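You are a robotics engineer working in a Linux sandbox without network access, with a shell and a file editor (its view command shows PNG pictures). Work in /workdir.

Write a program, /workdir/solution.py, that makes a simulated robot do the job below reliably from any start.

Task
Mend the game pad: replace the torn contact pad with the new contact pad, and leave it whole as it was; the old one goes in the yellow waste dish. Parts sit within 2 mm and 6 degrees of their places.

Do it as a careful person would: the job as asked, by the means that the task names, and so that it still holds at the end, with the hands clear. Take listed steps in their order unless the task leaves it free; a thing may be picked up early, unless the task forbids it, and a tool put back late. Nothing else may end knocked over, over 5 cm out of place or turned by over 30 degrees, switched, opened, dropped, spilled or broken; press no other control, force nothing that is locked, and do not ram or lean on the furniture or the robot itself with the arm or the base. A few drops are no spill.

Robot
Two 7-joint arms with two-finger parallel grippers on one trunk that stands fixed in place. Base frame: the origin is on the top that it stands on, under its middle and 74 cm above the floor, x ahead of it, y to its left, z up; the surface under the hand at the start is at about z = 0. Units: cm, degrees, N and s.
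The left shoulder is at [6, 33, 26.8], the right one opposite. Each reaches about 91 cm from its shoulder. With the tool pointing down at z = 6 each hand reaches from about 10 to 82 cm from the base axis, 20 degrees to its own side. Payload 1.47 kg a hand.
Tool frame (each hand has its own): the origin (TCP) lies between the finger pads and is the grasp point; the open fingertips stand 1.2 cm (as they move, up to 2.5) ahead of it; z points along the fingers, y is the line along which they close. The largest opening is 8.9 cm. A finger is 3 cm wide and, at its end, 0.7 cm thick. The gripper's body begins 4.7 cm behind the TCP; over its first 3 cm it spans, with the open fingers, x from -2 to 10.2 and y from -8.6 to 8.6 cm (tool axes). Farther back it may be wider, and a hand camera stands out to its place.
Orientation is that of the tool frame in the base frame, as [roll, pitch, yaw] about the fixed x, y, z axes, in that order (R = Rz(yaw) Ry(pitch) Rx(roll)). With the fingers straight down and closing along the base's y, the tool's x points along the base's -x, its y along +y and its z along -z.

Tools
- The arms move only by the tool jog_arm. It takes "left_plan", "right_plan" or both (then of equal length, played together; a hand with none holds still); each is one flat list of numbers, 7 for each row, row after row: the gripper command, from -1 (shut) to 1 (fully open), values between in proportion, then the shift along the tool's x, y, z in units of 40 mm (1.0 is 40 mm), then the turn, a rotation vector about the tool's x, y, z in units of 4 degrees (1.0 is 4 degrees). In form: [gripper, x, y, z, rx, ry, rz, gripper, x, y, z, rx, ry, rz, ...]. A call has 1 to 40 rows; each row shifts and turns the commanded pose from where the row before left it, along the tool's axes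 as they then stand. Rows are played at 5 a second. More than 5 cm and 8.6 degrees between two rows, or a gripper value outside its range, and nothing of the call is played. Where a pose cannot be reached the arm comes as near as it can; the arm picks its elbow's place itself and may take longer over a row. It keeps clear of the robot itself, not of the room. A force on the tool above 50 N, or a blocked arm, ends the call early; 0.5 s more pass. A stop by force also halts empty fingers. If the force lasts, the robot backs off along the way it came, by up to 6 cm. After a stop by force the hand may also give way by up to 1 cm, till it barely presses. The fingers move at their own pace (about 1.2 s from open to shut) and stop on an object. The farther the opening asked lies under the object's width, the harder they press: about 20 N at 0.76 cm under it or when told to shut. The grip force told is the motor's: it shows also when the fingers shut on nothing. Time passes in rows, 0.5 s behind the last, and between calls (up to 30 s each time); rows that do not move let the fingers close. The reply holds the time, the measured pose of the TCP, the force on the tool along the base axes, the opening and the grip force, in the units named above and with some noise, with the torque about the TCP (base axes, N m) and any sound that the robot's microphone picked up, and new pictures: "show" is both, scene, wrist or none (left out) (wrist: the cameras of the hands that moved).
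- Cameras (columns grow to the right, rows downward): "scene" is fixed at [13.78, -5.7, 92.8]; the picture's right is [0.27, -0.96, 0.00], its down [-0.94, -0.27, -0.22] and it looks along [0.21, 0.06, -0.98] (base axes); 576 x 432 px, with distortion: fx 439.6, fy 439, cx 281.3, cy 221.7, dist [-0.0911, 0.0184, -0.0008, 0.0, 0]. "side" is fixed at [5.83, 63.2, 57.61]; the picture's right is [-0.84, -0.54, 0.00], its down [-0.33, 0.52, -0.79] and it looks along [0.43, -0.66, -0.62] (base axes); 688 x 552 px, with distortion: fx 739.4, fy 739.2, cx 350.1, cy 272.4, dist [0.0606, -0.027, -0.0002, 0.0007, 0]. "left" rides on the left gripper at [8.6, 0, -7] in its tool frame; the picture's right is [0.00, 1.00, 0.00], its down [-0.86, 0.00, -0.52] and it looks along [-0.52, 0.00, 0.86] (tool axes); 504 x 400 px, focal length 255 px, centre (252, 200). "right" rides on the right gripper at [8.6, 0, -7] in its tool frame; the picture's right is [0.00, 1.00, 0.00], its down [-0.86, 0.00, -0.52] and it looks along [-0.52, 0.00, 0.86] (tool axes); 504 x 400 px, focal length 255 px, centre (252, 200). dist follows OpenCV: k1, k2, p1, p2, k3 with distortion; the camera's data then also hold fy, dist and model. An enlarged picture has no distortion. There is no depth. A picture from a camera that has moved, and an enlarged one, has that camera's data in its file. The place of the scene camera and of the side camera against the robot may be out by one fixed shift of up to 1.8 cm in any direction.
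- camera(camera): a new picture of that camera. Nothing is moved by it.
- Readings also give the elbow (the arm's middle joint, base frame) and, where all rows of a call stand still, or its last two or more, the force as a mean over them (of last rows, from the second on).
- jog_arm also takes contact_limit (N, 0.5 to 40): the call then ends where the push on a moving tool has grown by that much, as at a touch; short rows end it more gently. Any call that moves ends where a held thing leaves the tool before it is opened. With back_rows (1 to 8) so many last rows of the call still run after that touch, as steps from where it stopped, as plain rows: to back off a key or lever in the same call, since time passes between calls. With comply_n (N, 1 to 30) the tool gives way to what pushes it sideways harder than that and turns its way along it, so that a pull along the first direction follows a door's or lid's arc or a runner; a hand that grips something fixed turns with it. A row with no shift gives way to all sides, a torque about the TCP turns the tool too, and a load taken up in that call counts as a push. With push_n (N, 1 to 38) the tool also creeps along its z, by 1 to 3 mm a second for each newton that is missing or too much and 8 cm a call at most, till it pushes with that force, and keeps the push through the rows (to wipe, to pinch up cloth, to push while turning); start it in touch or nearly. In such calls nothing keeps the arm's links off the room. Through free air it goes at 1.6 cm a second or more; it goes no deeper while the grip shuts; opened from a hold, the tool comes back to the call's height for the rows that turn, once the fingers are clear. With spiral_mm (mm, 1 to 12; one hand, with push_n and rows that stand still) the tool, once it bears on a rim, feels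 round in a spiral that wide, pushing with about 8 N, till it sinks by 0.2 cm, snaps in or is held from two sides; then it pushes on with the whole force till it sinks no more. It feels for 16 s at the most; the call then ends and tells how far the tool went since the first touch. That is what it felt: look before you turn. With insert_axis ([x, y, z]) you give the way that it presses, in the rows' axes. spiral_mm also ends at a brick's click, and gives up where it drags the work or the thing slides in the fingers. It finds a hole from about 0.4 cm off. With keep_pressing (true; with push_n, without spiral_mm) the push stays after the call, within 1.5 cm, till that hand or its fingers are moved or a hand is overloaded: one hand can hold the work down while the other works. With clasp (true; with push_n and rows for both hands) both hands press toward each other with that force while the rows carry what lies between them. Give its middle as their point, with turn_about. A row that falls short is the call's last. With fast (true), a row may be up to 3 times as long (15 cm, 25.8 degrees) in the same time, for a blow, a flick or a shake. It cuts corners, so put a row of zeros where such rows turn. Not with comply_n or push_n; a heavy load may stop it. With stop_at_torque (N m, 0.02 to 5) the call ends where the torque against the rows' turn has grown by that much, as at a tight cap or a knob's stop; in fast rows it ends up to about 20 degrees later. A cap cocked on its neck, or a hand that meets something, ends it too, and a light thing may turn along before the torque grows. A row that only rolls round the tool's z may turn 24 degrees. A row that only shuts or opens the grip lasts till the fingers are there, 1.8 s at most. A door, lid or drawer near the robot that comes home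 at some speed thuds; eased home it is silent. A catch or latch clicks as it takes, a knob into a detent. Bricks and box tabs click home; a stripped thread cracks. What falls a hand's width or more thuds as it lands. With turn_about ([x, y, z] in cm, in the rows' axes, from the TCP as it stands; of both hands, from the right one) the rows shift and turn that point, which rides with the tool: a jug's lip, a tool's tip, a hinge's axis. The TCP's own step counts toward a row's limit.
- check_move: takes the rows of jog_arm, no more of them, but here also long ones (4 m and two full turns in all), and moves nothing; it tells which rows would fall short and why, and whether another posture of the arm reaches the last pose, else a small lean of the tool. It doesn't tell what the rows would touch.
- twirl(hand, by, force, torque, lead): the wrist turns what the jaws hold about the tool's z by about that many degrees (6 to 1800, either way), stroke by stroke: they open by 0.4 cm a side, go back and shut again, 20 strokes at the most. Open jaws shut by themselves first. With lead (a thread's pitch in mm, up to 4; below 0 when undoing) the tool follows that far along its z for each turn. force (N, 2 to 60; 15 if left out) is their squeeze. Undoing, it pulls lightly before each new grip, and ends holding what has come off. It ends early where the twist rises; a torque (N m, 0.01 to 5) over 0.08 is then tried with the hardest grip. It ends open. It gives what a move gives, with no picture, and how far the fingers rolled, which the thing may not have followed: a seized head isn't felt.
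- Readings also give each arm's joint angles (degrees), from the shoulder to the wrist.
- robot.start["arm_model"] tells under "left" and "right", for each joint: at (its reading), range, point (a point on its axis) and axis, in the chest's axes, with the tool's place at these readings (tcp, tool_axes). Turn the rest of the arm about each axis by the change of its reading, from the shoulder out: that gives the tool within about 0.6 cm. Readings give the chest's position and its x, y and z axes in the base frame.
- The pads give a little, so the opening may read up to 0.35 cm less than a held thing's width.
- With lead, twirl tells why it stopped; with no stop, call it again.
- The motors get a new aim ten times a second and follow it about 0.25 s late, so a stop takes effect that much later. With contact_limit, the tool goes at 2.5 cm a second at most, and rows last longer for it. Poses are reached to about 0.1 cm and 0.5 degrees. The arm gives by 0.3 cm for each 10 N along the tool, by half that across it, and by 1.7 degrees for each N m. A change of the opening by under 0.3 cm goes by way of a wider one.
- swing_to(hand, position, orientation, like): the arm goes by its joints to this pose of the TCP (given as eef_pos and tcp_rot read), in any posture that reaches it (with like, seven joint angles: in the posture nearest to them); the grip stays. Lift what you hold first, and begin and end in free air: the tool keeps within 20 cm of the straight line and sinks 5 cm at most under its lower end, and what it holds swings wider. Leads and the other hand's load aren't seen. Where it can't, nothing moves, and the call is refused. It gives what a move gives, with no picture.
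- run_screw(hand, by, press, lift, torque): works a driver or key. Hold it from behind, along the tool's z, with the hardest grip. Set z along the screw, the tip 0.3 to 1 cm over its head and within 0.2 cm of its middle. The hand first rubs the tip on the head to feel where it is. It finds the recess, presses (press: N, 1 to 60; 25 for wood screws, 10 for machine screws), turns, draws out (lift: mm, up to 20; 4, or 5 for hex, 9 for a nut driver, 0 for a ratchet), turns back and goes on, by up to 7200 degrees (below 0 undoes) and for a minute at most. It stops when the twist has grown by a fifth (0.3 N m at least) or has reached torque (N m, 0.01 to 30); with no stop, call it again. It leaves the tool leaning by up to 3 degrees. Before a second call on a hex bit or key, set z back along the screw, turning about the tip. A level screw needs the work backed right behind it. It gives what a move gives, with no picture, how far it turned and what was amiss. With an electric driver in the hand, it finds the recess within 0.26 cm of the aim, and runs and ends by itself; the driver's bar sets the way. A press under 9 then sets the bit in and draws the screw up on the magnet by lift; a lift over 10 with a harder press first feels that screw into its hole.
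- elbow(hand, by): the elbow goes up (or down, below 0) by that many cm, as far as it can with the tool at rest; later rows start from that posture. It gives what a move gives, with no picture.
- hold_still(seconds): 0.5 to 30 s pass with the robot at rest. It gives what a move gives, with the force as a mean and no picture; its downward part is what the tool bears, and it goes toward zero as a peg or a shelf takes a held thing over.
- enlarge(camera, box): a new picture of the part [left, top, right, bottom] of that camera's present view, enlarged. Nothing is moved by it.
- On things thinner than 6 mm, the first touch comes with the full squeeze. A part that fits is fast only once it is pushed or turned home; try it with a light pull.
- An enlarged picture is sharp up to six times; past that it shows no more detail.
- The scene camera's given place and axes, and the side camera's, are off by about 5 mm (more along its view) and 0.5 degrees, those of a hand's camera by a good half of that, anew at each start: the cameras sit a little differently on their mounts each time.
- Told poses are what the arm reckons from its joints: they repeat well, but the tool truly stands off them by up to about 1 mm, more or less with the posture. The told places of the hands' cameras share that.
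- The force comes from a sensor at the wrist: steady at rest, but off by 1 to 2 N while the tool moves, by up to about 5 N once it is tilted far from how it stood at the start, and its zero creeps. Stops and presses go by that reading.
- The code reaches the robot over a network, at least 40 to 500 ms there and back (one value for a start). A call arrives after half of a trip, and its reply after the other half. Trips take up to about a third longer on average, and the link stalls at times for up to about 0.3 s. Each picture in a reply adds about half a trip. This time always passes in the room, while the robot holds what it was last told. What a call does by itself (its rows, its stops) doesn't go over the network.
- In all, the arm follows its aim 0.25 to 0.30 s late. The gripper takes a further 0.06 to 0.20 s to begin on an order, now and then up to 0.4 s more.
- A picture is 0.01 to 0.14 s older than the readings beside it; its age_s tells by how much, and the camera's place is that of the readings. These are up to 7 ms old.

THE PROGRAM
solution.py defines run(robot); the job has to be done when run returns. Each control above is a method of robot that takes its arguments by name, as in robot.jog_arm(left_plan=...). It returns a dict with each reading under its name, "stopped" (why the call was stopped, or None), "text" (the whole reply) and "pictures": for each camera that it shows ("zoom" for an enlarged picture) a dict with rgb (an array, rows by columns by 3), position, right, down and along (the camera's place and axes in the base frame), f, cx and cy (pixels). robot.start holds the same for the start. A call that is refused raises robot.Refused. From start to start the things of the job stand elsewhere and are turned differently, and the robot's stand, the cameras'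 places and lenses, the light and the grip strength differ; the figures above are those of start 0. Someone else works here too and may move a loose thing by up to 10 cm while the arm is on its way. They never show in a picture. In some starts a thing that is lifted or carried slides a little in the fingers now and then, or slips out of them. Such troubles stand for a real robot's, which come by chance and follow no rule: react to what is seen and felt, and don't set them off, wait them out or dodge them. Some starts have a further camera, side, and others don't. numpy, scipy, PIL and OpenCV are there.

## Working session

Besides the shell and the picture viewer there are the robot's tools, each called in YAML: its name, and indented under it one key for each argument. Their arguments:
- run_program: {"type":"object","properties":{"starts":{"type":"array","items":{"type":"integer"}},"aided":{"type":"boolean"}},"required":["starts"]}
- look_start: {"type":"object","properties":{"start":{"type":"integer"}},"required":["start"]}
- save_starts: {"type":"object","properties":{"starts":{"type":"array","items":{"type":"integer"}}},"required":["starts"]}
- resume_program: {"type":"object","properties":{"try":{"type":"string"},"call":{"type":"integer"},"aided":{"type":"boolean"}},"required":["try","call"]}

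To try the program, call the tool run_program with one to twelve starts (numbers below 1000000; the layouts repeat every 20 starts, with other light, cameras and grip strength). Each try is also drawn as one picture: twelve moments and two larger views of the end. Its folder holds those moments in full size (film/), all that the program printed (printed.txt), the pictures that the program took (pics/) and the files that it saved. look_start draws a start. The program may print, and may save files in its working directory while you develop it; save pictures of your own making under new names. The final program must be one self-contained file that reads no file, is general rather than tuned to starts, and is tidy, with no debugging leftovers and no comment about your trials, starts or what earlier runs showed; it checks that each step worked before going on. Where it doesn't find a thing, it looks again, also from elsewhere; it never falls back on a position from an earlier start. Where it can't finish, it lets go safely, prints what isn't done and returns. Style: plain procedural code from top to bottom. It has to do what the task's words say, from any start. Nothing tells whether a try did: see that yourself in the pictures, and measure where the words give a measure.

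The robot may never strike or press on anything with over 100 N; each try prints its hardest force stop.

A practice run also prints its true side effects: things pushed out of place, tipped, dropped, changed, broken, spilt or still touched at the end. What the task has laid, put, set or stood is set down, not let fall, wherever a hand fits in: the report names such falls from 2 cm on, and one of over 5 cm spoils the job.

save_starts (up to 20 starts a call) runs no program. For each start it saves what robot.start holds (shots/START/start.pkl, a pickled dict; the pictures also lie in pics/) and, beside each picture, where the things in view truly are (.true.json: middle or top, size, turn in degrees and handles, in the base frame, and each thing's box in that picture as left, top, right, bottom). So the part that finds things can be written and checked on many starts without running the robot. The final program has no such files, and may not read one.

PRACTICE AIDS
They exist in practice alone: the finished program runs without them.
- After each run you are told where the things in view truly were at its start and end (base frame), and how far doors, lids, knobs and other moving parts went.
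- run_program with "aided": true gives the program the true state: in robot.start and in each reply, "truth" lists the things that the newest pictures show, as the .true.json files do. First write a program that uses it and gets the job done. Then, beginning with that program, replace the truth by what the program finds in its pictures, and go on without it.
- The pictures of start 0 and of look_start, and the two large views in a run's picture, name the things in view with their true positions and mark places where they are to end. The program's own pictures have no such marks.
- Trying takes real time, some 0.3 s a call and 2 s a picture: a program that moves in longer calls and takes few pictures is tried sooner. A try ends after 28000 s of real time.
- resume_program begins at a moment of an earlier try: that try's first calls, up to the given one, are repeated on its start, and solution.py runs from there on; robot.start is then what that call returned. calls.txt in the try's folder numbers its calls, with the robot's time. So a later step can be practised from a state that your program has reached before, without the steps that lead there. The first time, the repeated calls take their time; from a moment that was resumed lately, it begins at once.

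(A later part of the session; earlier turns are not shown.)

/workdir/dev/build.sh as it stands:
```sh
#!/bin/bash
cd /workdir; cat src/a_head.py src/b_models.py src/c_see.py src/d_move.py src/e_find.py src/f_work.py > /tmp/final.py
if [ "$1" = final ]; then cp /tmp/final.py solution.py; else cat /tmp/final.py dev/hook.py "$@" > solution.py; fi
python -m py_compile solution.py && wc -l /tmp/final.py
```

run_program:
  starts: [72,73,74,75,76,77,78,79,1083,2085,3088,4089]

```text
start 72: the program ran to its end; ended at 519 s after 487 calls; force stops 0; side effects: none; picture: runs/040_start72/film.png
truly, at the start (base frame, cm): new contact pad middle [11.1, 0.6, 0.3], turned -13.0 degrees; game pad front shell middle [25.2, 6.0, 2.9], turned -90.0 degrees; shoulder key middle [29.1, 9.8, 3.1], turned -90.0 degrees; shoulder key middle [29.1, 2.2, 3.1], turned -90.0 degrees; game pad rear shell middle [25.2, 6.0, 3.7], turned -90.0 degrees; yellow waste dish top [25.9, -12.1, 0.4], turned 71.0 degrees; game pad leaflet middle [53.6, 6.0, 13.3], turned -90.0 degrees; waste dish middle [25.9, -12.1, 1.2], turned 71.0 degrees; parts mat middle [27.2, 29.5, 0.6], turned -90.0 degrees
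truly, at the end (base frame, cm): new contact pad middle [27.0, 10.4, 2.5], turned 0.0 degrees; game pad front shell middle [25.2, 6.0, 2.9], turned -90.0 degrees; shoulder key middle [29.1, 9.8, 3.1], turned -90.0 degrees; shoulder key middle [29.1, 2.2, 3.1], turned -89.0 degrees; game pad rear shell middle [25.2, 6.0, 3.7], turned -90.0 degrees; torn contact pad middle [26.0, -12.2, 0.7], turned -109.0 degrees; yellow waste dish top [25.9, -12.1, 0.4], turned 71.0 degrees; waste dish middle [25.9, -12.1, 1.2], turned 71.0 degrees; game pad leaflet middle [53.6, 6.0, 13.3], turned -90.0 degrees; parts mat middle [27.2, 29.5, 0.6], turned -90.0 degrees
cell: it is not between the fingers; trying again
The new contact pad is in, the game pad is closed and the torn pad lies in the dish.

start 73: the program ran to its end; ended at 517 s after 438 calls; force stops 0; side effects: none; picture: runs/040_start73/film.png
truly, at the start (base frame, cm): new contact pad middle [29.7, -6.9, 0.3], turned -118.0 degrees; game pad front shell middle [30.1, 11.0, 2.9], turned -90.0 degrees; shoulder key middle [34.1, 14.8, 3.1], turned -90.0 degrees; shoulder key middle [34.1, 7.2, 3.1], turned -90.0 degrees; game pad rear shell middle [30.1, 11.0, 3.7], turned -90.0 degrees; yellow waste dish top [26.7, -18.0, 0.4], turned -90.0 degrees; game pad leaflet middle [58.6, 11.0, 13.3], turned -90.0 degrees; waste dish middle [26.7, -18.0, 1.2], turned -90.0 degrees; parts mat middle [32.2, 34.5, 0.6], turned -90.0 degrees
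truly, at the end (base frame, cm): new contact pad middle [32.0, 15.4, 2.5], turned -90.0 degrees; game pad front shell middle [30.1, 11.0, 2.9], turned -90.0 degrees; shoulder key middle [34.1, 14.8, 3.1], turned -90.0 degrees; shoulder key middle [34.1, 7.2, 3.1], turned -90.0 degrees; game pad rear shell middle [30.1, 11.0, 3.7], turned -90.0 degrees; torn contact pad middle [26.9, -18.1, 0.7], turned -89.0 degrees; yellow waste dish top [26.7, -18.0, 0.4], turned -90.0 degrees; game pad leaflet middle [58.6, 11.0, 13.3], turned -90.0 degrees; parts mat middle [32.2, 34.5, 0.6], turned -90.0 degrees; waste dish middle [26.7, -18.0, 1.2], turned -90.0 degrees
The new contact pad is in, the game pad is closed and the torn pad lies in the dish.

start 74: the program ran to its end; ended at 541 s after 444 calls; force stops 0; side effects: none; picture: runs/040_start74/film.png
truly, at the start (base frame, cm): new contact pad middle [44.1, -7.6, 0.3], turned -135.0 degrees; game pad front shell middle [35.2, 11.0, 2.9], turned -90.0 degrees; shoulder key middle [39.1, 14.8, 3.1], turned -90.0 degrees; shoulder key middle [39.1, 7.2, 3.1], turned -90.0 degrees; game pad rear shell middle [35.2, 11.0, 3.7], turned -90.0 degrees; yellow waste dish top [31.7, -18.0, 0.4], turned -90.0 degrees; game pad leaflet middle [63.6, 11.0, 13.3], turned -90.0 degrees; parts mat middle [37.2, 34.5, 0.6], turned -90.0 degrees; waste dish middle [31.7, -18.0, 1.2], turned -90.0 degrees
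truly, at the end (base frame, cm): new contact pad middle [37.0, 15.4, 2.5], turned -90.0 degrees; game pad front shell middle [35.2, 11.0, 2.9], turned -90.0 degrees; shoulder key middle [39.1, 14.8, 3.1], turned -90.0 degrees; shoulder key middle [39.1, 7.2, 3.1], turned -90.0 degrees; game pad rear shell middle [35.2, 11.0, 3.7], turned -90.0 degrees; torn contact pad middle [31.9, -18.1, 0.7], turned -90.0 degrees; yellow waste dish top [31.7, -18.0, 0.4], turned -90.0 degrees; game pad leaflet middle [63.6, 11.0, 13.3], turned -90.0 degrees; parts mat middle [37.2, 34.5, 0.6], turned -90.0 degrees; waste dish middle [31.7, -18.0, 1.2], turned -90.0 degrees
left key: it is not between the fingers; trying again
The new contact pad is in, the game pad is closed and the torn pad lies in the dish.

start 75: the program ran to its end; ended at 471 s after 428 calls; force stops 0; side effects: none; picture: runs/040_start75/film.png
truly, at the start (base frame, cm): new contact pad middle [33.0, -7.8, 0.3], turned -70.0 degrees; game pad front shell middle [25.2, 6.0, 2.9], turned -90.0 degrees; shoulder key middle [29.1, 9.8, 3.1], turned -90.0 degrees; shoulder key middle [29.1, 2.2, 3.1], turned -90.0 degrees; game pad rear shell middle [25.2, 6.0, 3.7], turned -90.0 degrees; yellow waste dish top [21.6, -12.3, 0.4], turned 52.0 degrees; game pad leaflet middle [53.6, 6.0, 13.3], turned -90.0 degrees; parts mat middle [27.2, 29.5, 0.6], turned -90.0 degrees; waste dish middle [21.6, -12.3, 1.2], turned 52.0 degrees
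truly, at the end (base frame, cm): new contact pad middle [27.0, 10.4, 2.5], turned 0.0 degrees; game pad front shell middle [25.2, 6.0, 2.9], turned -90.0 degrees; shoulder key middle [29.1, 9.8, 3.1], turned -90.0 degrees; shoulder key middle [29.1, 2.2, 3.1], turned -90.0 degrees; game pad rear shell middle [25.1, 6.0, 3.7], turned -91.0 degrees; torn contact pad middle [21.7, -12.4, 0.7], turned -128.0 degrees; yellow waste dish top [21.6, -12.3, 0.4], turned 52.0 degrees; waste dish middle [21.6, -12.3, 1.2], turned 52.0 degrees; game pad leaflet middle [53.6, 6.0, 13.3], turned -90.0 degrees; parts mat middle [27.2, 29.5, 0.6], turned -90.0 degrees
The new contact pad is in, the game pad is closed and the torn pad lies in the dish.

start 76: the program ran to its end; ended at 107 s after 76 calls; force stops 0; side effects: none; picture: runs/040_start76/film.png
truly, at the start (base frame, cm): new contact pad middle [22.6, 3.9, 0.3], turned -156.0 degrees; game pad front shell middle [35.2, 6.0, 2.9], turned -90.0 degrees; shoulder key middle [39.1, 9.8, 3.1], turned -90.0 degrees; shoulder key middle [39.1, 2.2, 3.1], turned -90.0 degrees; game pad rear shell middle [35.2, 6.0, 3.7], turned -90.0 degrees; yellow waste dish top [43.2, -18.0, 0.4], turned 45.0 degrees; waste dish middle [43.2, -18.0, 1.2], turned 45.0 degrees; parts mat middle [37.2, 29.5, 0.6], turned -90.0 degrees; game pad leaflet middle [63.6, 6.0, 13.3], turned -90.0 degrees
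truly, at the end (base frame, cm): new contact pad middle [22.6, 3.9, 0.3], turned -156.0 degrees; game pad front shell middle [35.2, 6.0, 2.9], turned -90.0 degrees; shoulder key middle [39.1, 9.8, 3.1], turned -90.0 degrees; shoulder key middle [39.1, 2.2, 3.1], turned -90.0 degrees; game pad rear shell middle [35.2, 6.0, 3.7], turned -90.0 degrees; yellow waste dish top [43.2, -18.0, 0.4], turned 45.0 degrees; parts mat middle [37.2, 29.5, 0.6], turned -90.0 degrees; waste dish middle [43.2, -18.0, 1.2], turned 45.0 degrees; game pad leaflet middle [63.6, 6.0, 13.3], turned -90.0 degrees
Stopped: the new pad was not found. Not done: open the game pad; put the torn pad in the dish; fit the new pad and close the game pad

start 77: the program ran to its end; ended at 550 s after 427 calls; force stops 0; side effects: none; picture: runs/040_start77/film.png
truly, at the start (base frame, cm): new contact pad middle [48.7, 6.1, 0.3], turned 118.0 degrees; game pad front shell middle [35.1, 11.0, 2.9], turned -90.0 degrees; shoulder key middle [39.1, 14.8, 3.1], turned -90.0 degrees; shoulder key middle [39.1, 7.2, 3.1], turned -90.0 degrees; game pad rear shell middle [35.1, 11.0, 3.7], turned -90.0 degrees; yellow waste dish top [33.7, -7.6, 0.4], turned -171.0 degrees; parts mat middle [37.2, 34.5, 0.6], turned -90.0 degrees; waste dish middle [33.7, -7.6, 1.2], turned -171.0 degrees; game pad leaflet middle [63.6, 11.0, 13.3], turned -90.0 degrees
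truly, at the end (base frame, cm): new contact pad middle [36.9, 15.5, 2.5], turned -180.0 degrees; game pad front shell middle [35.1, 11.0, 2.9], turned -90.0 degrees; shoulder key middle [39.1, 14.8, 3.1], turned -90.0 degrees; shoulder key middle [39.1, 7.2, 3.1], turned -90.0 degrees; game pad rear shell middle [35.1, 11.0, 3.7], turned -90.0 degrees; yellow waste dish top [33.7, -7.6, 0.4], turned -171.0 degrees; waste dish middle [33.7, -7.6, 1.2], turned -171.0 degrees; game pad leaflet middle [63.6, 11.0, 13.3], turned -90.0 degrees; parts mat middle [37.2, 34.5, 0.6], turned -90.0 degrees
The new contact pad is in, the game pad is closed and the torn pad lies in the dish.

start 78: the program ran to its end; ended at 448 s after 440 calls; force stops 0; side effects: none; picture: runs/040_start78/film.png
truly, at the start (base frame, cm): new contact pad middle [38.9, -8.7, 0.3], turned 106.0 degrees; game pad front shell middle [25.2, 6.0, 2.9], turned -90.0 degrees; shoulder key middle [29.1, 9.8, 3.1], turned -90.0 degrees; shoulder key middle [29.1, 2.2, 3.1], turned -90.0 degrees; game pad rear shell middle [25.2, 6.0, 3.7], turned -90.0 degrees; yellow waste dish top [22.6, -14.5, 0.4], turned -168.0 degrees; waste dish middle [22.6, -14.5, 1.2], turned -168.0 degrees; game pad leaflet middle [53.6, 6.0, 13.3], turned -90.0 degrees; parts mat middle [27.2, 29.5, 0.6], turned -90.0 degrees
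truly, at the end (base frame, cm): new contact pad middle [27.0, 10.4, 2.5], turned 90.0 degrees; game pad front shell middle [25.2, 6.0, 2.9], turned -90.0 degrees; shoulder key middle [29.1, 9.8, 3.1], turned -90.0 degrees; shoulder key middle [29.1, 2.2, 3.1], turned -90.0 degrees; game pad rear shell middle [25.2, 6.0, 3.7], turned -90.0 degrees; torn contact pad middle [22.5, -14.6, 0.7], turned -169.0 degrees; yellow waste dish top [22.6, -14.5, 0.4], turned -168.0 degrees; waste dish middle [22.6, -14.5, 1.2], turned -168.0 degrees; game pad leaflet middle [53.6, 6.0, 13.3], turned -90.0 degrees; parts mat middle [27.2, 29.5, 0.6], turned -90.0 degrees
new pad: it is not between the fingers; trying again
The new contact pad is in, the game pad is closed and the torn pad lies in the dish.

start 79: the program ran to its end; ended at 598 s after 452 calls; force stops 0; side effects: none; picture: runs/040_start79/film.png
truly, at the start (base frame, cm): new contact pad middle [47.7, 13.1, 0.3], turned 93.0 degrees; game pad front shell middle [35.2, 11.0, 2.9], turned -90.0 degrees; shoulder key middle [39.1, 14.8, 3.1], turned -90.0 degrees; shoulder key middle [39.1, 7.2, 3.1], turned -90.0 degrees; game pad rear shell middle [35.2, 11.0, 3.7], turned -90.0 degrees; yellow waste dish top [33.7, -9.8, 0.4], turned 7.0 degrees; waste dish middle [33.7, -9.8, 1.2], turned 7.0 degrees; parts mat middle [37.2, 34.5, 0.6], turned -90.0 degrees; game pad leaflet middle [63.6, 11.0, 13.3], turned -90.0 degrees
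truly, at the end (base frame, cm): new contact pad middle [37.0, 15.4, 2.5], turned 91.0 degrees; game pad front shell middle [35.2, 11.0, 2.9], turned -90.0 degrees; shoulder key middle [39.1, 14.8, 3.1], turned -89.0 degrees; shoulder key middle [39.1, 7.2, 3.1], turned -90.0 degrees; game pad rear shell middle [35.2, 11.0, 3.7], turned -90.0 degrees; torn contact pad middle [33.8, -10.0, 0.7], turned -83.0 degrees; yellow waste dish top [33.7, -9.8, 0.4], turned 7.0 degrees; waste dish middle [33.7, -9.8, 1.2], turned 7.0 degrees; game pad leaflet middle [63.6, 11.0, 13.3], turned -90.0 degrees; parts mat middle [37.2, 34.5, 0.6], turned -90.0 degrees
The new contact pad is in, the game pad is closed and the torn pad lies in the dish.

start 1083: the program ran to its end; ended at 554 s after 421 calls; force stops 0; side effects: none; picture: runs/040_start1083/film.png
truly, at the start (base frame, cm): new contact pad middle [16.3, -5.3, 0.3], turned -12.0 degrees; game pad front shell middle [35.1, 11.0, 2.9], turned -90.0 degrees; shoulder key middle [39.1, 14.8, 3.1], turned -90.0 degrees; shoulder key middle [39.1, 7.2, 3.1], turned -90.0 degrees; game pad rear shell middle [35.1, 11.0, 3.7], turned -90.0 degrees; yellow waste dish top [31.4, -6.4, 0.4], turned -170.0 degrees; parts mat middle [37.2, 34.5, 0.6], turned -90.0 degrees; waste dish middle [31.4, -6.4, 1.2], turned -170.0 degrees; game pad leaflet middle [63.6, 11.0, 13.3], turned -90.0 degrees
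truly, at the end (base frame, cm): new contact pad middle [36.9, 15.4, 2.5], turned 0.0 degrees; game pad front shell middle [35.1, 11.0, 2.9], turned -90.0 degrees; shoulder key middle [39.1, 14.8, 3.1], turned -90.0 degrees; shoulder key middle [39.1, 7.2, 3.1], turned -90.0 degrees; game pad rear shell middle [35.1, 11.0, 3.7], turned -90.0 degrees; torn contact pad middle [31.3, -6.5, 0.7], turned -81.0 degrees; yellow waste dish top [31.4, -6.4, 0.4], turned -170.0 degrees; waste dish middle [31.4, -6.4, 1.2], turned -170.0 degrees; game pad leaflet middle [63.6, 11.0, 13.3], turned -90.0 degrees; parts mat middle [37.2, 34.5, 0.6], turned -90.0 degrees
The new contact pad is in, the game pad is closed and the torn pad lies in the dish.

start 2085: the program ran to its end; ended at 510 s after 423 calls; force stops 0; side effects: none; picture: runs/040_start2085/film.png
truly, at the start (base frame, cm): new contact pad middle [34.4, -3.0, 0.3], turned 31.0 degrees; game pad front shell middle [25.2, 11.0, 2.9], turned -90.0 degrees; shoulder key middle [29.1, 14.8, 3.1], turned -90.0 degrees; shoulder key middle [29.1, 7.2, 3.1], turned -90.0 degrees; game pad rear shell middle [25.2, 11.0, 3.7], turned -90.0 degrees; yellow waste dish top [27.8, -13.9, 0.4], turned 139.0 degrees; game pad leaflet middle [53.6, 11.0, 13.3], turned -90.0 degrees; waste dish middle [27.8, -13.9, 1.2], turned 139.0 degrees; parts mat middle [27.2, 34.5, 0.6], turned -90.0 degrees
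truly, at the end (base frame, cm): new contact pad middle [27.0, 15.4, 2.5], turned 90.0 degrees; game pad front shell middle [25.2, 11.0, 2.9], turned -90.0 degrees; shoulder key middle [29.1, 14.8, 3.1], turned -90.0 degrees; shoulder key middle [29.1, 7.2, 3.1], turned -90.0 degrees; game pad rear shell middle [25.2, 11.0, 3.7], turned -90.0 degrees; torn contact pad middle [27.8, -14.0, 0.7], turned -131.0 degrees; yellow waste dish top [27.8, -13.9, 0.4], turned 139.0 degrees; game pad leaflet middle [53.6, 11.0, 13.3], turned -90.0 degrees; parts mat middle [27.2, 34.5, 0.6], turned -90.0 degrees; waste dish middle [27.8, -13.9, 1.2], turned 139.0 degrees
The new contact pad is in, the game pad is closed and the torn pad lies in the dish.

start 3088: the program ran to its end; ended at 270 s after 220 calls; force stops 0; side effects: none; picture: runs/040_start3088/film.png
truly, at the start (base frame, cm): new contact pad middle [34.5, -4.9, 0.3], turned 127.0 degrees; game pad front shell middle [30.2, 11.0, 2.9], turned -90.0 degrees; shoulder key middle [34.1, 14.8, 3.1], turned -90.0 degrees; shoulder key middle [34.1, 7.2, 3.1], turned -90.0 degrees; game pad rear shell middle [30.2, 11.0, 3.7], turned -90.0 degrees; yellow waste dish top [26.7, -18.0, 0.4], turned -90.0 degrees; game pad leaflet middle [58.6, 11.0, 13.3], turned -90.0 degrees; parts mat middle [32.2, 34.5, 0.6], turned -90.0 degrees; waste dish middle [26.7, -18.0, 1.2], turned -90.0 degrees
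truly, at the end (base frame, cm): new contact pad middle [34.5, -4.9, 0.3], turned 127.0 degrees; arrow key rubber middle [32.0, 6.6, 2.5], turned -90.0 degrees; game pad board middle [18.5, 8.0, 0.2], turned -90.0 degrees; game pad front shell middle [30.2, 11.0, 2.9], turned -90.0 degrees; inner frame middle [18.5, 8.0, 0.5], turned -90.0 degrees; rumble motor middle [44.8, 21.0, 0.8], turned -90.0 degrees; rumble motor middle [45.0, 1.1, 0.8], turned -90.0 degrees; shoulder key middle [39.6, 17.5, 0.9], turned -90.0 degrees; shoulder key middle [39.6, 4.6, 0.9], turned -90.0 degrees; pouch cell middle [43.0, 11.1, 0.4], turned -90.0 degrees; game pad rear shell middle [41.7, 34.6, 1.5], turned -90.0 degrees; torn contact pad middle [32.0, 15.4, 2.5], turned -90.0 degrees; yellow waste dish top [26.7, -18.0, 0.4], turned -90.0 degrees
right motor: it slipped out of the fingers; trying again
Stopped: the board was not found. Not done: open the game pad; put the torn pad in the dish; fit the new pad and close the game pad

start 4089: the program ran to its end; ended at 491 s after 425 calls; force stops 0; side effects: none; picture: runs/040_start4089/film.png
truly, at the start (base frame, cm): new contact pad middle [26.8, -17.3, 0.3], turned 91.0 degrees; game pad front shell middle [30.2, 6.0, 2.9], turned -90.0 degrees; shoulder key middle [34.1, 9.8, 3.1], turned -90.0 degrees; shoulder key middle [34.1, 2.2, 3.1], turned -90.0 degrees; game pad rear shell middle [30.2, 6.0, 3.7], turned -90.0 degrees; yellow waste dish top [39.7, -16.1, 0.4], turned -61.0 degrees; waste dish middle [39.7, -16.1, 1.2], turned -61.0 degrees; game pad leaflet middle [58.6, 6.0, 13.3], turned -90.0 degrees; parts mat middle [32.2, 29.5, 0.6], turned -90.0 degrees
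truly, at the end (base frame, cm): new contact pad middle [31.9, 10.4, 2.5], turned 90.0 degrees; game pad front shell middle [30.2, 6.0, 2.9], turned -90.0 degrees; shoulder key middle [34.1, 9.8, 3.1], turned -90.0 degrees; shoulder key middle [34.1, 2.2, 3.1], turned -90.0 degrees; game pad rear shell middle [30.2, 6.0, 3.7], turned -90.0 degrees; torn contact pad middle [39.6, -16.3, 0.7], turned -151.0 degrees; yellow waste dish top [39.7, -16.1, 0.4], turned -61.0 degrees; game pad leaflet middle [58.6, 6.0, 13.3], turned -90.0 degrees; waste dish middle [39.7, -16.1, 1.2], turned -61.0 degrees; parts mat middle [32.2, 29.5, 0.6], turned -90.0 degrees
The new contact pad is in, the game pad is closed and the torn pad lies in the dish.
```

```bash
cd /workdir && cp solution.py /tmp/solution_v039.py && dev/build.sh && ls runs/040_start76/pics | head -50; cat dev/pic.py; cat dev/all.py
```

```text
1380 /tmp/final.py
000_left.json
000_left.png
000_right.json
000_right.png
000_scene.json
000_scene.png
000_side.json
000_side.png
006_left.json
006_left.png
010_zoom.json
010_zoom.png
013_zoom.json
013_zoom.png
017_zoom.json
017_zoom.png
020_zoom.json
020_zoom.png
024_zoom.json
024_zoom.png
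029_zoom.json
029_zoom.png
032_zoom.json
032_zoom.png
038_left.json
038_left.png
042_zoom.json
042_zoom.png
047_zoom.json
047_zoom.png
052_zoom.json
052_zoom.png
057_zoom.json
057_zoom.png
061_left.json
061_left.png
066_zoom.json
066_zoom.png
070_zoom.json
070_zoom.png
074_zoom.json
074_zoom.png
078_zoom.json
078_zoom.png
081_left.json
081_left.png
086_zoom.json
086_zoom.png
090_zoom.json
090_zoom.png
exec(open('/workdir/dev/vis.py').read())
# usage: pic.py run n[:k] ... ; draws fit k (default last) on picture n
ims=[]; run=None
for a in sys.argv[1:]:
    if '_' in a: run=a; continue
    n,*k=a.split(':'); v=hv(run,int(n))
    im=v.rgb.copy(); t=''
    if v.fits and k!=['n']:
        nm,g,p,sp,nv=v.fits[int(k[0]) if k else -1]
        if nm in THINGS: im=draw(v,THINGS[nm].solids,p,scene(nm)); t=nm
    ims.append(label(im,'%s %s %s'%(run[4:],a,t)))
sheet(ims,3 if len(ims)>4 else 2,w=504)
exec(open('/workdir/dev/vis.py').read())
for _f in ('d_move','e_find','f_work'): exec(open('/workdir/src/%s.py'%_f).read())
```

View /workdir/runs/040_start77/film.png

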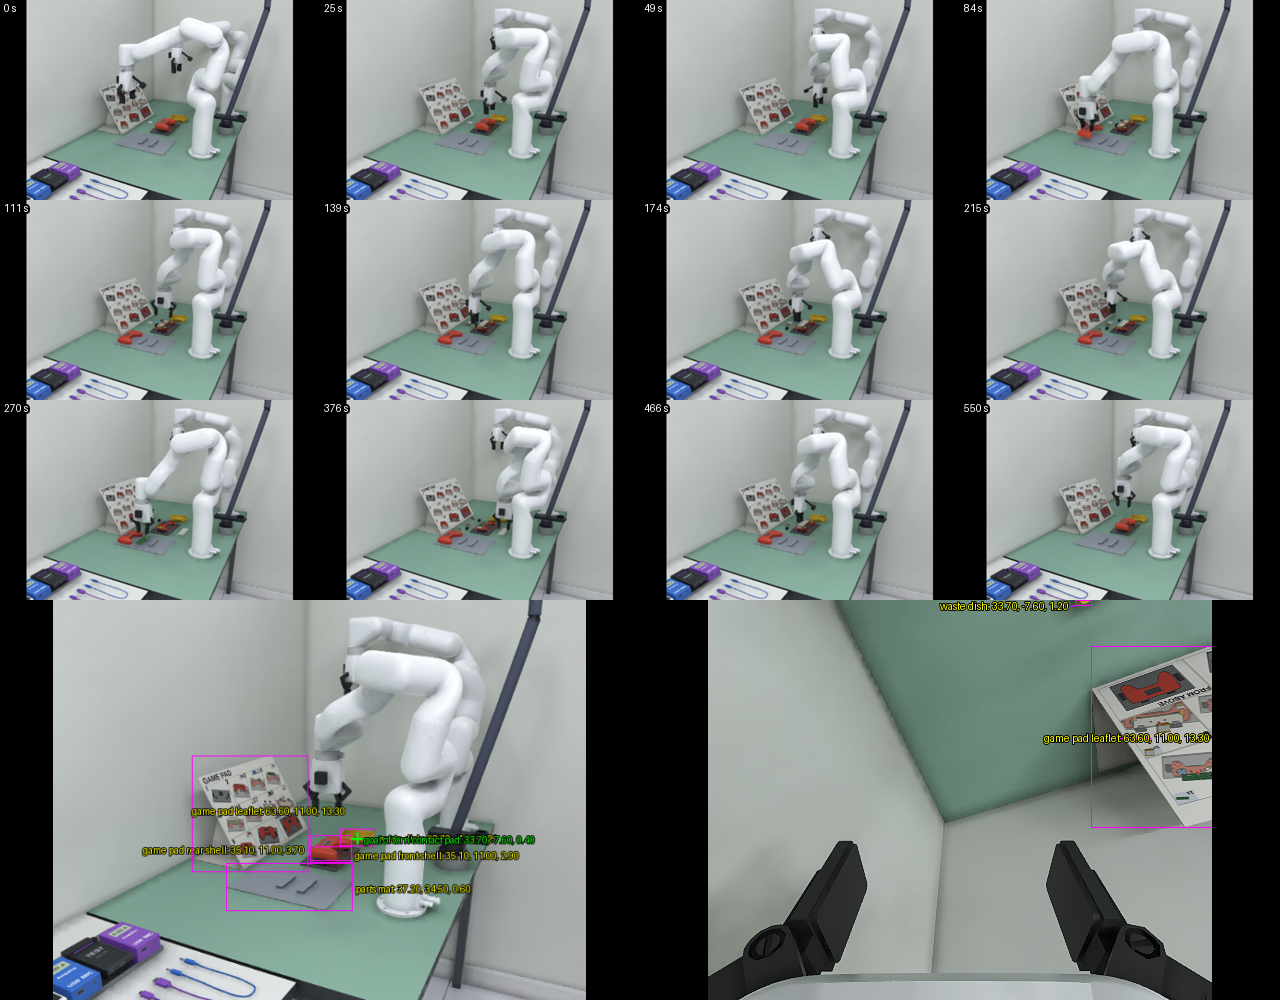

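run_program:
  starts: [76,3088]
  aided: true

```text
start 76: the program ran to its end; ended at 123 s after 87 calls; force stops 0; side effects: none; picture: runs/041_start76/film.png
truly, at the start (base frame, cm): new contact pad middle [22.6, 3.9, 0.3], turned -156.0 degrees; game pad front shell middle [35.2, 6.0, 2.9], turned -90.0 degrees; shoulder key middle [39.1, 9.8, 3.1], turned -90.0 degrees; shoulder key middle [39.1, 2.2, 3.1], turned -90.0 degrees; game pad rear shell middle [35.2, 6.0, 3.7], turned -90.0 degrees; yellow waste dish top [43.2, -18.0, 0.4], turned 45.0 degrees; waste dish middle [43.2, -18.0, 1.2], turned 45.0 degrees; parts mat middle [37.2, 29.5, 0.6], turned -90.0 degrees; game pad leaflet middle [63.6, 6.0, 13.3], turned -90.0 degrees
truly, at the end (base frame, cm): new contact pad middle [22.6, 3.9, 0.3], turned -156.0 degrees; game pad front shell middle [35.2, 6.0, 2.9], turned -90.0 degrees; shoulder key middle [39.1, 9.8, 3.1], turned -90.0 degrees; shoulder key middle [39.1, 2.2, 3.1], turned -90.0 degrees; game pad rear shell middle [35.2, 6.0, 3.7], turned -90.0 degrees; yellow waste dish top [43.2, -18.0, 0.4], turned 45.0 degrees; parts mat middle [37.2, 29.5, 0.6], turned -90.0 degrees; waste dish middle [43.2, -18.0, 1.2], turned 45.0 degrees; game pad leaflet middle [65.4, 10.3, 13.3], turned -90.0 degrees
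Stopped: the new pad was not found. Not done: open the game pad; put the torn pad in the dish; fit the new pad and close the game pad

start 3088: the program ran to its end; ended at 529 s after 445 calls; force stops 0; side effects: none; picture: runs/041_start3088/film.png
truly, at the start (base frame, cm): new contact pad middle [34.5, -4.9, 0.3], turned 127.0 degrees; game pad front shell middle [30.2, 11.0, 2.9], turned -90.0 degrees; shoulder key middle [34.1, 14.8, 3.1], turned -90.0 degrees; shoulder key middle [34.1, 7.2, 3.1], turned -90.0 degrees; game pad rear shell middle [30.2, 11.0, 3.7], turned -90.0 degrees; yellow waste dish top [26.7, -18.0, 0.4], turned -90.0 degrees; game pad leaflet middle [58.6, 11.0, 13.3], turned -90.0 degrees; parts mat middle [32.2, 34.5, 0.6], turned -90.0 degrees; waste dish middle [26.7, -18.0, 1.2], turned -90.0 degrees
truly, at the end (base frame, cm): new contact pad middle [32.0, 15.4, 2.5], turned 180.0 degrees; game pad front shell middle [30.2, 11.0, 2.9], turned -90.0 degrees; shoulder key middle [34.1, 14.8, 3.1], turned -90.0 degrees; shoulder key middle [34.2, 7.2, 3.1], turned -91.0 degrees; game pad rear shell middle [30.2, 11.0, 3.7], turned -90.0 degrees; torn contact pad middle [26.7, -18.2, 0.7], turned -90.0 degrees; yellow waste dish top [26.7, -18.0, 0.4], turned -90.0 degrees; game pad leaflet middle [58.6, 11.0, 13.3], turned -90.0 degrees; parts mat middle [32.2, 34.5, 0.6], turned -90.0 degrees; waste dish middle [26.7, -18.0, 1.2], turned -90.0 degrees
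cell: it is not between the fingers; trying again
The new contact pad is in, the game pad is closed and the torn pad lies in the dish.
```

```bash
cd /workdir && cut -c1-170 runs/041_start76/log.txt; cat dev/vis.py
```

```text
swing [37.7, -20.5, -16.2, 130.1, -5.9, 69.8, -155.5]
swing [37.7, -20.5, -16.2, 130.1, -5.9, 69.8, -155.5]
fit v004 closed share 0.62 (36.60 5.55 -0.00 y-0.3 t0.0) [0.76 0.51 0.00 | 0.0 0.0 -0.3] [0.25 -0.02 0.05 | -0.2 -0.7 0.3] 
fit v004 closed share 0.60 (36.60 5.54 -0.00 y-0.4 t0.0) [-0.00 -0.01 0.00 | 0.0 0.0 -0.0] [0.26 -0.02 0.05 | -0.2 -0.7 0.4] 
search mat t=19 j3=8
  fit v006 mat share 0.63 (37.54 29.06 -0.00 y-0.4 t0.0) [1.06 0.47 0.00 | 0.0 0.0 -0.4]  
  fit v006 mat share 0.43 (36.90 29.06 -0.00 y179.6 t0.0) [-0.42 -0.47 0.00 | 0.0 0.0 -0.4]  LOW
  fit v006 mat share 0.08 (37.05 27.01 -0.00 y169.9 t0.0) [-0.19 -0.23 0.00 | 0.0 0.0 -0.1]  LOW
  fit v006 mat share 0.36 (37.57 29.00 -0.00 y-0.7 t0.0) [0.36 2.27 0.00 | 0.0 0.0 9.3]  LOW
  fit v006 mat share 0.08 (36.36 25.13 -0.00 y18.4 t0.0) [-0.06 0.10 0.00 | 0.0 0.0 -1.6]  LOW
  fit v006 mat share 0.07 (36.44 25.19 -0.00 y-162.3 t0.0) [-0.03 -0.13 0.00 | 0.0 0.0 -2.3]  LOW
  fit v006 mat share 0.05 (35.60 25.85 -0.00 y147.6 t0.0) [-0.31 0.13 0.00 | 0.0 0.0 -2.4]  LOW
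  fit v006 mat share 0.06 (35.26 26.16 -0.00 y-29.4 t0.0) [-0.15 -0.04 0.00 | 0.0 0.0 0.6]  LOW
  fit v006 mat share 0.63 (37.54 29.06 -0.00 y-0.4 t0.0) [0.00 0.00 0.00 | 0.0 0.0 0.0]  
  fit v006 mat share 0.63 (37.54 29.06 -0.00 y-0.4 t0.0) [-0.00 0.00 0.00 | 0.0 0.0 -0.0]  
found v006 (37.54 29.06 -0.00 y-0.4 t0.0) 0
search dish t=26 j3=11
  fit v008 dish share 0.24 (42.86 -17.12 -0.00 y135.2 t0.0) [0.73 0.16 0.00 | 0.0 0.0 -4.8]  LOW
  fit v008 dish share 0.24 (42.87 -17.11 -0.00 y-45.0 t0.0) [-0.73 -0.15 0.00 | 0.0 0.0 -5.0]  LOW
  fit v008 dish share 0.18 (41.50 -18.74 -0.00 y134.8 t0.0) [0.54 -0.55 0.00 | 0.0 0.0 4.8]  LOW
  fit v008 dish share 0.18 (41.50 -18.74 -0.00 y-45.2 t0.0) [-0.54 0.55 0.00 | 0.0 0.0 4.8]  LOW
  fit v008 dish share 0.37 (42.76 -18.35 -0.00 y44.7 t0.0) [-0.37 -0.87 0.00 | 0.0 0.0 4.7]  LOW
  fit v008 dish share 0.35 (42.78 -18.35 -0.00 y-135.5 t0.0) [0.36 0.88 0.00 | 0.0 0.0 4.5]  LOW
  fit v008 dish share 0.33 (43.10 -18.58 -0.00 y53.2 t0.0) [0.13 -0.62 0.00 | 0.0 0.0 -16.8]  LOW
  fit v008 dish share 0.33 (43.07 -18.47 -0.00 y-128.2 t0.0) [-0.21 0.55 0.00 | 0.0 0.0 -18.2]  LOW
  fit v008 dish share 0.43 (42.92 -18.73 -0.00 y44.8 t0.0) [-0.16 -0.39 0.00 | 0.0 0.0 0.1]  LOW
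  fit v008 dish share 0.42 (42.92 -18.73 -0.00 y44.8 t0.0) [0.00 -0.00 0.00 | 0.0 0.0 -0.0]  LOW
  fit v012 dish share 0.26 (42.94 -20.15 -0.00 y134.6 t0.0) [-1.03 -0.61 0.00 | 0.0 0.0 4.6]  LOW
  fit v012 dish share 0.25 (42.94 -20.15 -0.00 y-45.3 t0.0) [1.04 0.61 0.00 | 0.0 0.0 4.7]  LOW
  fit v012 dish share 0.48 (43.64 -18.30 -0.00 y44.8 t0.0) [0.09 0.49 0.00 | 0.0 0.0 4.8]  LOW
  fit v012 dish share 0.39 (43.01 -18.71 -0.00 y-135.1 t0.0) [0.66 -0.58 0.00 | 0.0 0.0 4.9]  LOW
  fit v012 dish share 0.33 (43.38 -18.60 -0.00 y52.3 t0.0) [0.18 -0.12 0.00 | 0.0 0.0 -17.7]  LOW
  fit v012 dish share 0.33 (43.41 -18.65 -0.00 y-127.1 t0.0) [-0.14 0.18 0.00 | 0.0 0.0 -17.1]  LOW
  fit v012 dish share 0.25 (44.42 -18.69 -0.00 y134.8 t0.0) [-1.12 0.05 0.00 | 0.0 0.0 14.8]  LOW
  fit v012 dish share 0.21 (43.68 -18.40 -0.00 y-60.0 t0.0) [0.51 -0.54 0.00 | 0.0 0.0 0.0]  LOW
  fit v012 dish share 0.40 (43.53 -18.19 -0.00 y44.6 t0.0) [-0.00 0.15 0.00 | 0.0 0.0 -0.2]  LOW
  fit v012 dish share 0.40 (43.54 -18.19 -0.00 y44.7 t0.0) [0.00 -0.00 0.00 | 0.0 0.0 0.0]  LOW
  fit v014 dish share 0.09 (58.20 13.52 -0.00 y89.8 t0.0) [0.06 -0.14 0.00 | 0.0 0.0 -0.2]  LOW
  fit v014 dish share 0.10 (58.20 13.54 -0.00 y-90.3 t0.0) [-0.08 0.14 0.00 | 0.0 0.0 -0.3]  LOW
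  fit v014 dish share 0.10 (59.15 14.38 -0.00 y-0.4 t0.0) [0.39 0.23 0.00 | 0.0 0.0 -0.4]  LOW
  fit v014 dish share 0.09 (59.16 14.71 -0.00 y179.6 t0.0) [-0.40 -0.56 0.00 | 0.0 0.0 -0.4]  LOW
  fit v014 dish share 0.10 (58.20 13.52 -0.00 y-90.2 t0.0) [0.02 -0.00 0.00 | 0.0 0.0 0.1]  LOW
  fit v017 dish share 0.31 (43.09 -17.36 -0.00 y134.8 t0.0) [0.68 0.32 0.00 | 0.0 0.0 -5.2]  LOW
  fit v017 dish share 0.31 (43.09 -17.36 -0.00 y-45.3 t0.0) [-0.68 -0.32 0.00 | 0.0 0.0 -5.3]  LOW
  fit v017 dish share 0.23 (42.89 -20.12 -0.00 y134.5 t0.0) [-1.00 -0.58 0.00 | 0.0 0.0 4.5]  LOW
  fit v017 dish share 0.23 (42.89 -20.12 -0.00 y-45.2 t0.0) [1.01 0.58 0.00 | 0.0 0.0 4.8]  LOW
  fit v017 dish share 0.36 (42.75 -18.45 -0.00 y44.6 t0.0) [-0.47 -1.26 0.00 | 0.0 0.0 -5.4]  LOW
  fit v017 dish share 0.36 (42.75 -18.44 -0.00 y-135.3 t0.0) [0.47 1.26 0.00 | 0.0 0.0 -5.3]  LOW
  fit v017 dish share 0.17 (42.50 -18.58 -0.00 y14.1 t0.0) [-0.00 -0.28 0.00 | 0.0 0.0 4.1]  LOW
  fit v017 dish share 0.16 (42.55 -18.59 -0.00 y-165.4 t0.0) [-0.04 0.30 0.00 | 0.0 0.0 4.6]  LOW
  fit v017 dish share 0.51 (43.07 -18.79 -0.00 y-135.1 t0.0) [0.02 0.47 0.00 | 0.0 0.0 0.2]  LOW
  fit v017 dish share 0.51 (43.07 -18.79 -0.00 y-135.1 t0.0) [0.00 0.00 0.00 | 0.0 0.0 -0.0]  LOW
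found v017 (43.07 -18.79 -0.00 y-135.1 t0.0) 0
search new pad t=78 j3=-14
  fit v019 new pad share 0.44 (22.18 3.56 -0.00 y23.4 t0.0) [0.07 -0.15 0.00 | 0.0 0.0 3.4]  LOW
  fit v019 new pad share 0.44 (22.18 3.56 -0.00 y113.5 t0.0) [-0.15 -0.07 0.00 | 0.0 0.0 3.5]  LOW
  fit v019 new pad share 0.45 (22.18 3.56 -0.00 y-156.6 t0.0) [-0.07 0.15 0.00 | 0.0 0.0 3.4]  LOW
  fit v019 new pad share 0.45 (22.18 3.56 -0.00 y-66.5 t0.0) [0.15 0.07 0.00 | 0.0 0.0 3.5]  LOW
  fit v019 new pad share 0.44 (22.18 3.56 -0.00 y23.5 t0.0) [-0.02 -0.16 0.00 | 0.0 0.0 -26.5]  LOW
  fit v019 new pad share 0.44 (22.18 3.56 -0.00 y113.6 t0.0) [-0.16 0.02 0.00 | 0.0 0.0 -26.4]  LOW
  fit v019 new pad share 0.44 (22.18 3.56 -0.00 y-156.4 t0.0) [0.02 0.16 0.00 | 0.0 0.0 -26.4]  LOW
  fit v019 new pad share 0.45 (22.18 3.56 -0.00 y-66.4 t0.0) [0.16 -0.02 0.00 | 0.0 0.0 -26.4]  LOW
  fit v019 new pad share 0.45 (22.18 3.56 -0.00 y-66.5 t0.0) [0.00 0.00 0.00 | 0.0 0.0 0.0]  LOW
  fit v019 new pad share 0.45 (22.18 3.56 -0.00 y-66.5 t0.0) [0.00 -0.00 0.00 | 0.0 0.0 -0.0]  LOW
  fit v021 new pad share 0.43 (22.22 3.51 -0.00 y23.9 t0.0) [-0.08 0.05 0.00 | 0.0 0.0 3.9]  LOW
  fit v021 new pad share 0.42 (22.22 3.51 -0.00 y113.9 t0.0) [0.05 0.08 0.00 | 0.0 0.0 3.9]  LOW
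  fit v021 new pad share 0.43 (22.22 3.51 -0.00 y-156.1 t0.0) [0.08 -0.05 0.00 | 0.0 0.0 3.9]  LOW
  fit v021 new pad share 0.43 (22.22 3.51 -0.00 y-66.0 t0.0) [-0.05 -0.08 0.00 | 0.0 0.0 4.0]  LOW
  fit v021 new pad share 0.13 (21.85 3.48 -0.00 y72.8 t0.0) [-0.17 0.43 0.00 | 0.0 0.0 2.8]  LOW
  fit v021 new pad share 0.13 (21.85 3.49 -0.00 y161.7 t0.0) [0.43 0.15 0.00 | 0.0 0.0 1.7]  LOW
  fit v021 new pad share 0.13 (21.86 3.50 -0.00 y-108.4 t0.0) [0.15 -0.43 0.00 | 0.0 0.0 1.6]  LOW
  fit v021 new pad share 0.12 (21.85 3.52 -0.00 y-19.1 t0.0) [-0.44 -0.13 0.00 | 0.0 0.0 0.9]  LOW
  fit v021 new pad share 0.43 (22.22 3.51 -0.00 y23.9 t0.0) [-0.00 0.00 0.00 | 0.0 0.0 0.0]  LOW
  fit v021 new pad share 0.43 (22.22 3.51 -0.00 y23.9 t0.0) [-0.00 -0.00 0.00 | 0.0 0.0 0.0]  LOW
  fit v023 new pad share 0.00 (10.07 8.34 -0.00 y10.0 t0.0) [-0.10 0.10 0.00 | 0.0 0.0 -0.0]  LOW
  fit v023 new pad share 0.00 (9.96 8.16 -0.00 y100.7 t0.0) [-0.06 0.24 0.00 | 0.0 0.0 0.7]  LOW
  fit v023 new pad share 0.00 (10.04 8.37 -0.00 y-170.0 t0.0) [0.13 -0.13 0.00 | 0.0 0.0 -0.0]  LOW
  fit v023 new pad share 0.00 (10.21 8.39 -0.00 y-80.1 t0.0) [-0.12 0.05 0.00 | 0.0 0.0 -0.1]  LOW
  fit v023 new pad share 0.00 (9.71 8.41 -0.00 y50.1 t0.0) [-0.24 -0.04 0.00 | 0.0 0.0 0.1]  LOW
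  fit v023 new pad share 0.00 (9.78 8.58 -0.00 y139.2 t0.0) [0.02 0.07 0.00 | 0.0 0.0 -0.8]  LOW
  fit v023 new pad share 0.00 (9.73 8.38 -0.00 y-130.1 t0.0) [0.25 0.08 0.00 | 0.0 0.0 -0.1]  LOW
  fit v023 new pad share 0.01 (9.72 8.51 -0.00 y-42.3 t0.0) [-0.02 -0.16 0.00 | 0.0 0.0 -2.3]  LOW
  fit v023 new pad share 0.01 (9.73 8.49 -0.00 y-42.6 t0.0) [0.02 -0.01 0.00 | 0.0 0.0 -0.3]  LOW
  fit v025 new pad share 0.01 (18.12 -2.96 -0.00 y40.1 t0.0) [0.03 0.17 0.00 | 0.0 0.0 0.1]  LOW
  fit v025 new pad share 0.00 (18.10 -3.06 -0.00 y128.3 t0.0) [0.11 0.05 0.00 | 0.0 0.0 -1.7]  LOW
  fit v025 new pad share 0.00 (18.40 -3.23 -0.00 y-140.2 t0.0) [-0.07 0.22 0.00 | 0.0 0.0 -0.2]  LOW
  fit v025 new pad share 0.00 (18.08 -3.10 -0.00 y-49.8 t0.0) [-0.09 -0.09 0.00 | 0.0 0.0 0.2]  LOW
  fit v025 new pad share 0.01 (17.98 -2.87 -0.00 y43.5 t0.0) [-0.05 0.17 0.00 | 0.0 0.0 3.4]  LOW
  fit v027 new pad share 0.43 (22.24 3.51 -0.00 y24.0 t0.0) [-0.24 -0.05 0.00 | 0.0 0.0 -6.0]  LOW
  fit v027 new pad share 0.44 (22.23 3.51 -0.00 y113.9 t0.0) [-0.05 0.24 0.00 | 0.0 0.0 -6.1]  LOW
  fit v027 new pad share 0.44 (22.24 3.51 -0.00 y-156.2 t0.0) [0.24 0.05 0.00 | 0.0 0.0 -6.2]  LOW
  fit v027 new pad share 0.43 (22.24 3.51 -0.00 y-66.0 t0.0) [0.05 -0.24 0.00 | 0.0 0.0 -6.0]  LOW
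  fit v027 new pad share 0.43 (22.24 3.51 -0.00 y23.9 t0.0) [-0.19 -0.16 0.00 | 0.0 0.0 23.9]  LOW
  fit v027 new pad share 0.44 (22.23 3.51 -0.00 y113.8 t0.0) [-0.16 0.19 0.00 | 0.0 0.0 23.8]  LOW
  fit v027 new pad share 0.44 (22.24 3.51 -0.00 y-156.4 t0.0) [0.19 0.16 0.00 | 0.0 0.0 23.6]  LOW
  fit v027 new pad share 0.43 (22.24 3.51 -0.00 y-66.2 t0.0) [0.16 -0.19 0.00 | 0.0 0.0 23.8]  LOW
  fit v027 new pad share 0.45 (22.23 3.51 -0.00 y113.9 t0.0) [0.00 0.00 0.00 | 0.0 0.0 -0.0]  LOW
  fit v027 new pad share 0.44 (22.23 3.51 -0.00 y113.9 t0.0) [0.00 -0.00 0.00 | 0.0 0.0 -0.0]  LOW
PRINT Stopped: the new pad was not found. Not done: open the game pad; put the torn pad in the dish; fit the new pad and close the game pad
END t=124 cpu=21
import pickle, json, glob, sys, time
for _f in ('a_head','b_models','c_see'): exec(open('/workdir/src/%s.py'%_f).read())
state.lens=np.eye(4); state.poses={'table':np.eye(4)}
def loadview(f):
    p=pickle.load(open(f if f.endswith('.pkl') else f+'.pkl','rb')); r=p['reading']
    cam=np.eye(4); cam[:3,:3]=Rotation.from_matrix(np.stack([p['right'],p['down'],p['along']],1)).as_matrix(); cam[:3,3]=p['position']
    tool=np.eye(4); tool[:3,:3]=Rotation.from_euler('xyz',r['left_tcp_rot'],degrees=True).as_matrix(); tool[:3,3]=r['left_eef_pos']
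    return SimpleNamespace(rgb=p['rgb'],image=tone(p['rgb']),camera=cam,f=p['f'],centre=np.array([p['cx'],p['cy']])-.5,tool=tool,fingers=finger_shape(r['left_opening']),opening=r['left_opening'],name=f)
TABLE=([block((-20,100),(-70,90),(-1,0),GREEN)],np.eye(4))
def draw(view,solids,pose,others,k=1,im=None,col=(0,255,255)):
    if im is None: im=cv2.resize(view.rgb,None,fx=k,fy=k,interpolation=cv2.INTER_CUBIC)
    pts,_,_=outline(view,solids,pose,others)
    for u,v in (pixels(view,moved(pose,pts))+.5)*k-.5: cv2.circle(im,(int(round(u)),int(round(v))),0 if k<2 else 1,col,-1)
    return im
def sheet(ims,cols,f='/workdir/pics/m.png',w=None):
    if w: ims=[cv2.resize(i,(w,int(i.shape[0]*w/i.shape[1])),interpolation=cv2.INTER_AREA) for i in ims]
    h=max(i.shape[0] for i in ims); W=max(i.shape[1] for i in ims)
    ims=[np.pad(i,((0,h-i.shape[0]),(0,W-i.shape[1]),(0,0))) for i in ims]
    while len(ims)%cols: ims.append(ims[0]*0)
    cv2.imwrite(f,np.vstack([np.hstack(ims[k:k+cols]) for k in range(0,len(ims),cols)])[:,:,::-1])
def show(p): return np.round(difference(np.eye(4),p),3)
def shifted(solids,pose): return [solid(moved(pose,s.corners),s.colour) for s in solids]
def synth(view,things):
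    h,w=view.image.shape[:2]; s=np.stack(np.meshgrid(np.arange(w),np.arange(h)),-1).reshape(-1,2).astype(float)
    return np.clip(np.exp(render(view,s,things)[2])-20,0,255).astype(np.uint8).reshape(h,w,3)
def quick(view,solids,pose,others,blur=1.0):
    pts,ac,ch=outline(view,solids,pose,others)
    if len(pts)<3: return np.zeros(0)
    key='b%g'%blur
    if not hasattr(view,key): setattr(view,key,cv2.GaussianBlur(view.image,(0,0),blur))
    im=getattr(view,key); s=pixels(view,moved(pose,pts))[:,None]; a=ac[:,None]
    j=(sample(im,s+1.0*blur*a)-sample(im,s-1.0*blur*a))[:,0]
    al=np.maximum(np.sum(j*unit(ch),1),0); al*=(al/(np.linalg.norm(j,axis=1)+1e-6))**2
    return al/(al+.4)
def tune(build,P,views,others,free=None,rounds=((3,.12),(2,.05),(1.2,.025),(1.2,.012)),verbose=True):
    # build(P)->(solids,pose)
    P=dict(P); free=free or list(P)
    def score(P,blur):
        s,p=build(P); return np.concatenate([quick(v,s,p,others,blur) for v in views]).mean()
    for blur,st in rounds:
        best=score(P,blur)
        for rep in range(2):
            for k in free:
                for sg in (1,-1):
                    ok=False
                    for i in range(8):
                        Q=dict(P); Q[k]=P[k]+sg*st*(3 if k[0]=='r' and k[1] in 'xyz' else 1)
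                        try: s=score(Q,blur)
                        except Exception as e: break
                        if s>best+1e-5: P,best,ok=Q,s,True
                        else: break
                    if ok: break
        if verbose: print(blur,round(best,3),{k:round(P[k],2) for k in free})
    return P
def orthov(view,x0,x1,y0,y1,z,res):
    xs=np.arange(x1,x0,-1/res); ys=np.arange(y1,y0,-1/res)
    X,Y=np.meshgrid(xs,ys,indexing='ij')
    uv=pixels(view,np.stack([X,Y,np.full_like(X,z)],-1).reshape(-1,3)).reshape(*X.shape,2).astype(np.float32)
    return cv2.remap(view.rgb,uv[...,0],uv[...,1],cv2.INTER_CUBIC)
def hv(run,n,setstate=True):
    d=glob.glob('/workdir/runs/%s'%run)[0]; p=pickle.load(open('%s/v%03d.pkl'%(d,n),'rb')); r=p['reading']
    rgb=cv2.imread('%s/v%03d.jpg'%(d,n))[:,:,::-1].copy()
    cam=np.eye(4); cam[:3,:3]=Rotation.from_matrix(np.stack([p['right'],p['down'],p['along']],1)).as_matrix(); cam[:3,3]=p['position']
    tool=np.eye(4); tool[:3,:3]=Rotation.from_euler('xyz',r['left_tcp_rot'],degrees=True).as_matrix(); tool[:3,3]=r['left_eef_pos']
    if setstate: state.lens=p['lens']; state.poses=p['poses']; state.tint=p['tint']
    fits=[]
    try:
        f=open('%s/v%03d.fit'%(d,n),'rb')
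        while 1: fits.append(pickle.load(f))
    except (EOFError,FileNotFoundError): pass
    return SimpleNamespace(rgb=rgb,image=tone(rgb)-p['tint'],camera=cam,f=p['f'],centre=np.array([p['cx'],p['cy']])-.5,tool=tool,fingers=finger_shape(r['left_opening']),opening=r['left_opening'],name='%s/%d'%(run,n),fits=fits,truth=p['truth'],p=p)
def label(im,t):
    im=np.ascontiguousarray(im); cv2.putText(im,t,(4,16),0,.5,(0,0,0),3); cv2.putText(im,t,(4,16),0,.5,(255,255,0),1); return im
def dataset(runs,names=None,inhand=False):
    out=[]
    for d in sorted(sum([glob.glob('/workdir/runs/%s*'%a) for a in runs],[])):
        r=d.split('/')[-1]
        for f in sorted(glob.glob(d+'/v*.fit')):
            n=int(f[-7:-4]); v=hv(r,n)
            if not v.fits: continue
            nm,g,p,sp,nv=v.fits[-1] if v.p['load'] is None else v.fits[0]
            if names and nm not in names: continue
            if (v.p['load']==nm)!=inhand: continue
            vs=[v]
            if nv>1: vs=[hv(r,k,False) for k in range(n-nv+1,n)]+[v]
            out.append(SimpleNamespace(run=r,n=n,name=nm,pose=p,views=vs,lens=v.p['lens'],others=scene(nm),spread=sp))
    return out
UP=np.array([0,.5172,-.8559]); FW=np.cross([1,0,0],UP)
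def normalised(d,fix=None):
    """views in the thing's own frame, lens folded in"""
    L=d.lens if fix is None else d.lens@fix; out=[]
    for v in d.views:
        w=SimpleNamespace(**vars(v)); w.camera=inverse(d.pose)@v.camera@L; w.tool=inverse(d.pose)@v.tool; w.others=[(s,inverse(d.pose)@p) for s,p in d.others]; out.append(w)
    return out
def mtune(build,P,D,fix=None,free=None,rounds=((2,.04),(1.3,.02),(1.3,.01)),sp=(.1,.1,0,0,0,1)):
    P=dict(P); free=free or list(P)
    for blur,st in rounds:
        S=build(P); sh=[]
        for d in D:
            state.lens=d.lens if fix is None else d.lens@fix
            d.pose,s=fit(d.views,S,d.pose,d.others,sp); sh.append(s)
        W=sum([normalised(d,fix) for d in D],[]); state.lens=np.eye(4)
        def score(P):
            S=build(P); return np.mean([quick(w,S,np.eye(4),w.others,blur).mean() for w in W])
        best=score(P)
        for k in free:
            for sg in (1,-1):
                ok=False
                for i in range(6):
                    Q=dict(P); Q[k]=round(P[k]+sg*st*(.15 if k[0]=='s' else 1),4)
                    try: s=score(Q)
                    except Exception: break
                    if s>best+1e-4: P,best,ok=Q,s,True
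                    else: break
                if ok: break
        print('share %.2f score %.3f'%(np.mean(sh),best),{k:round(P[k],3) for k in free},flush=True)
    return P,W
```

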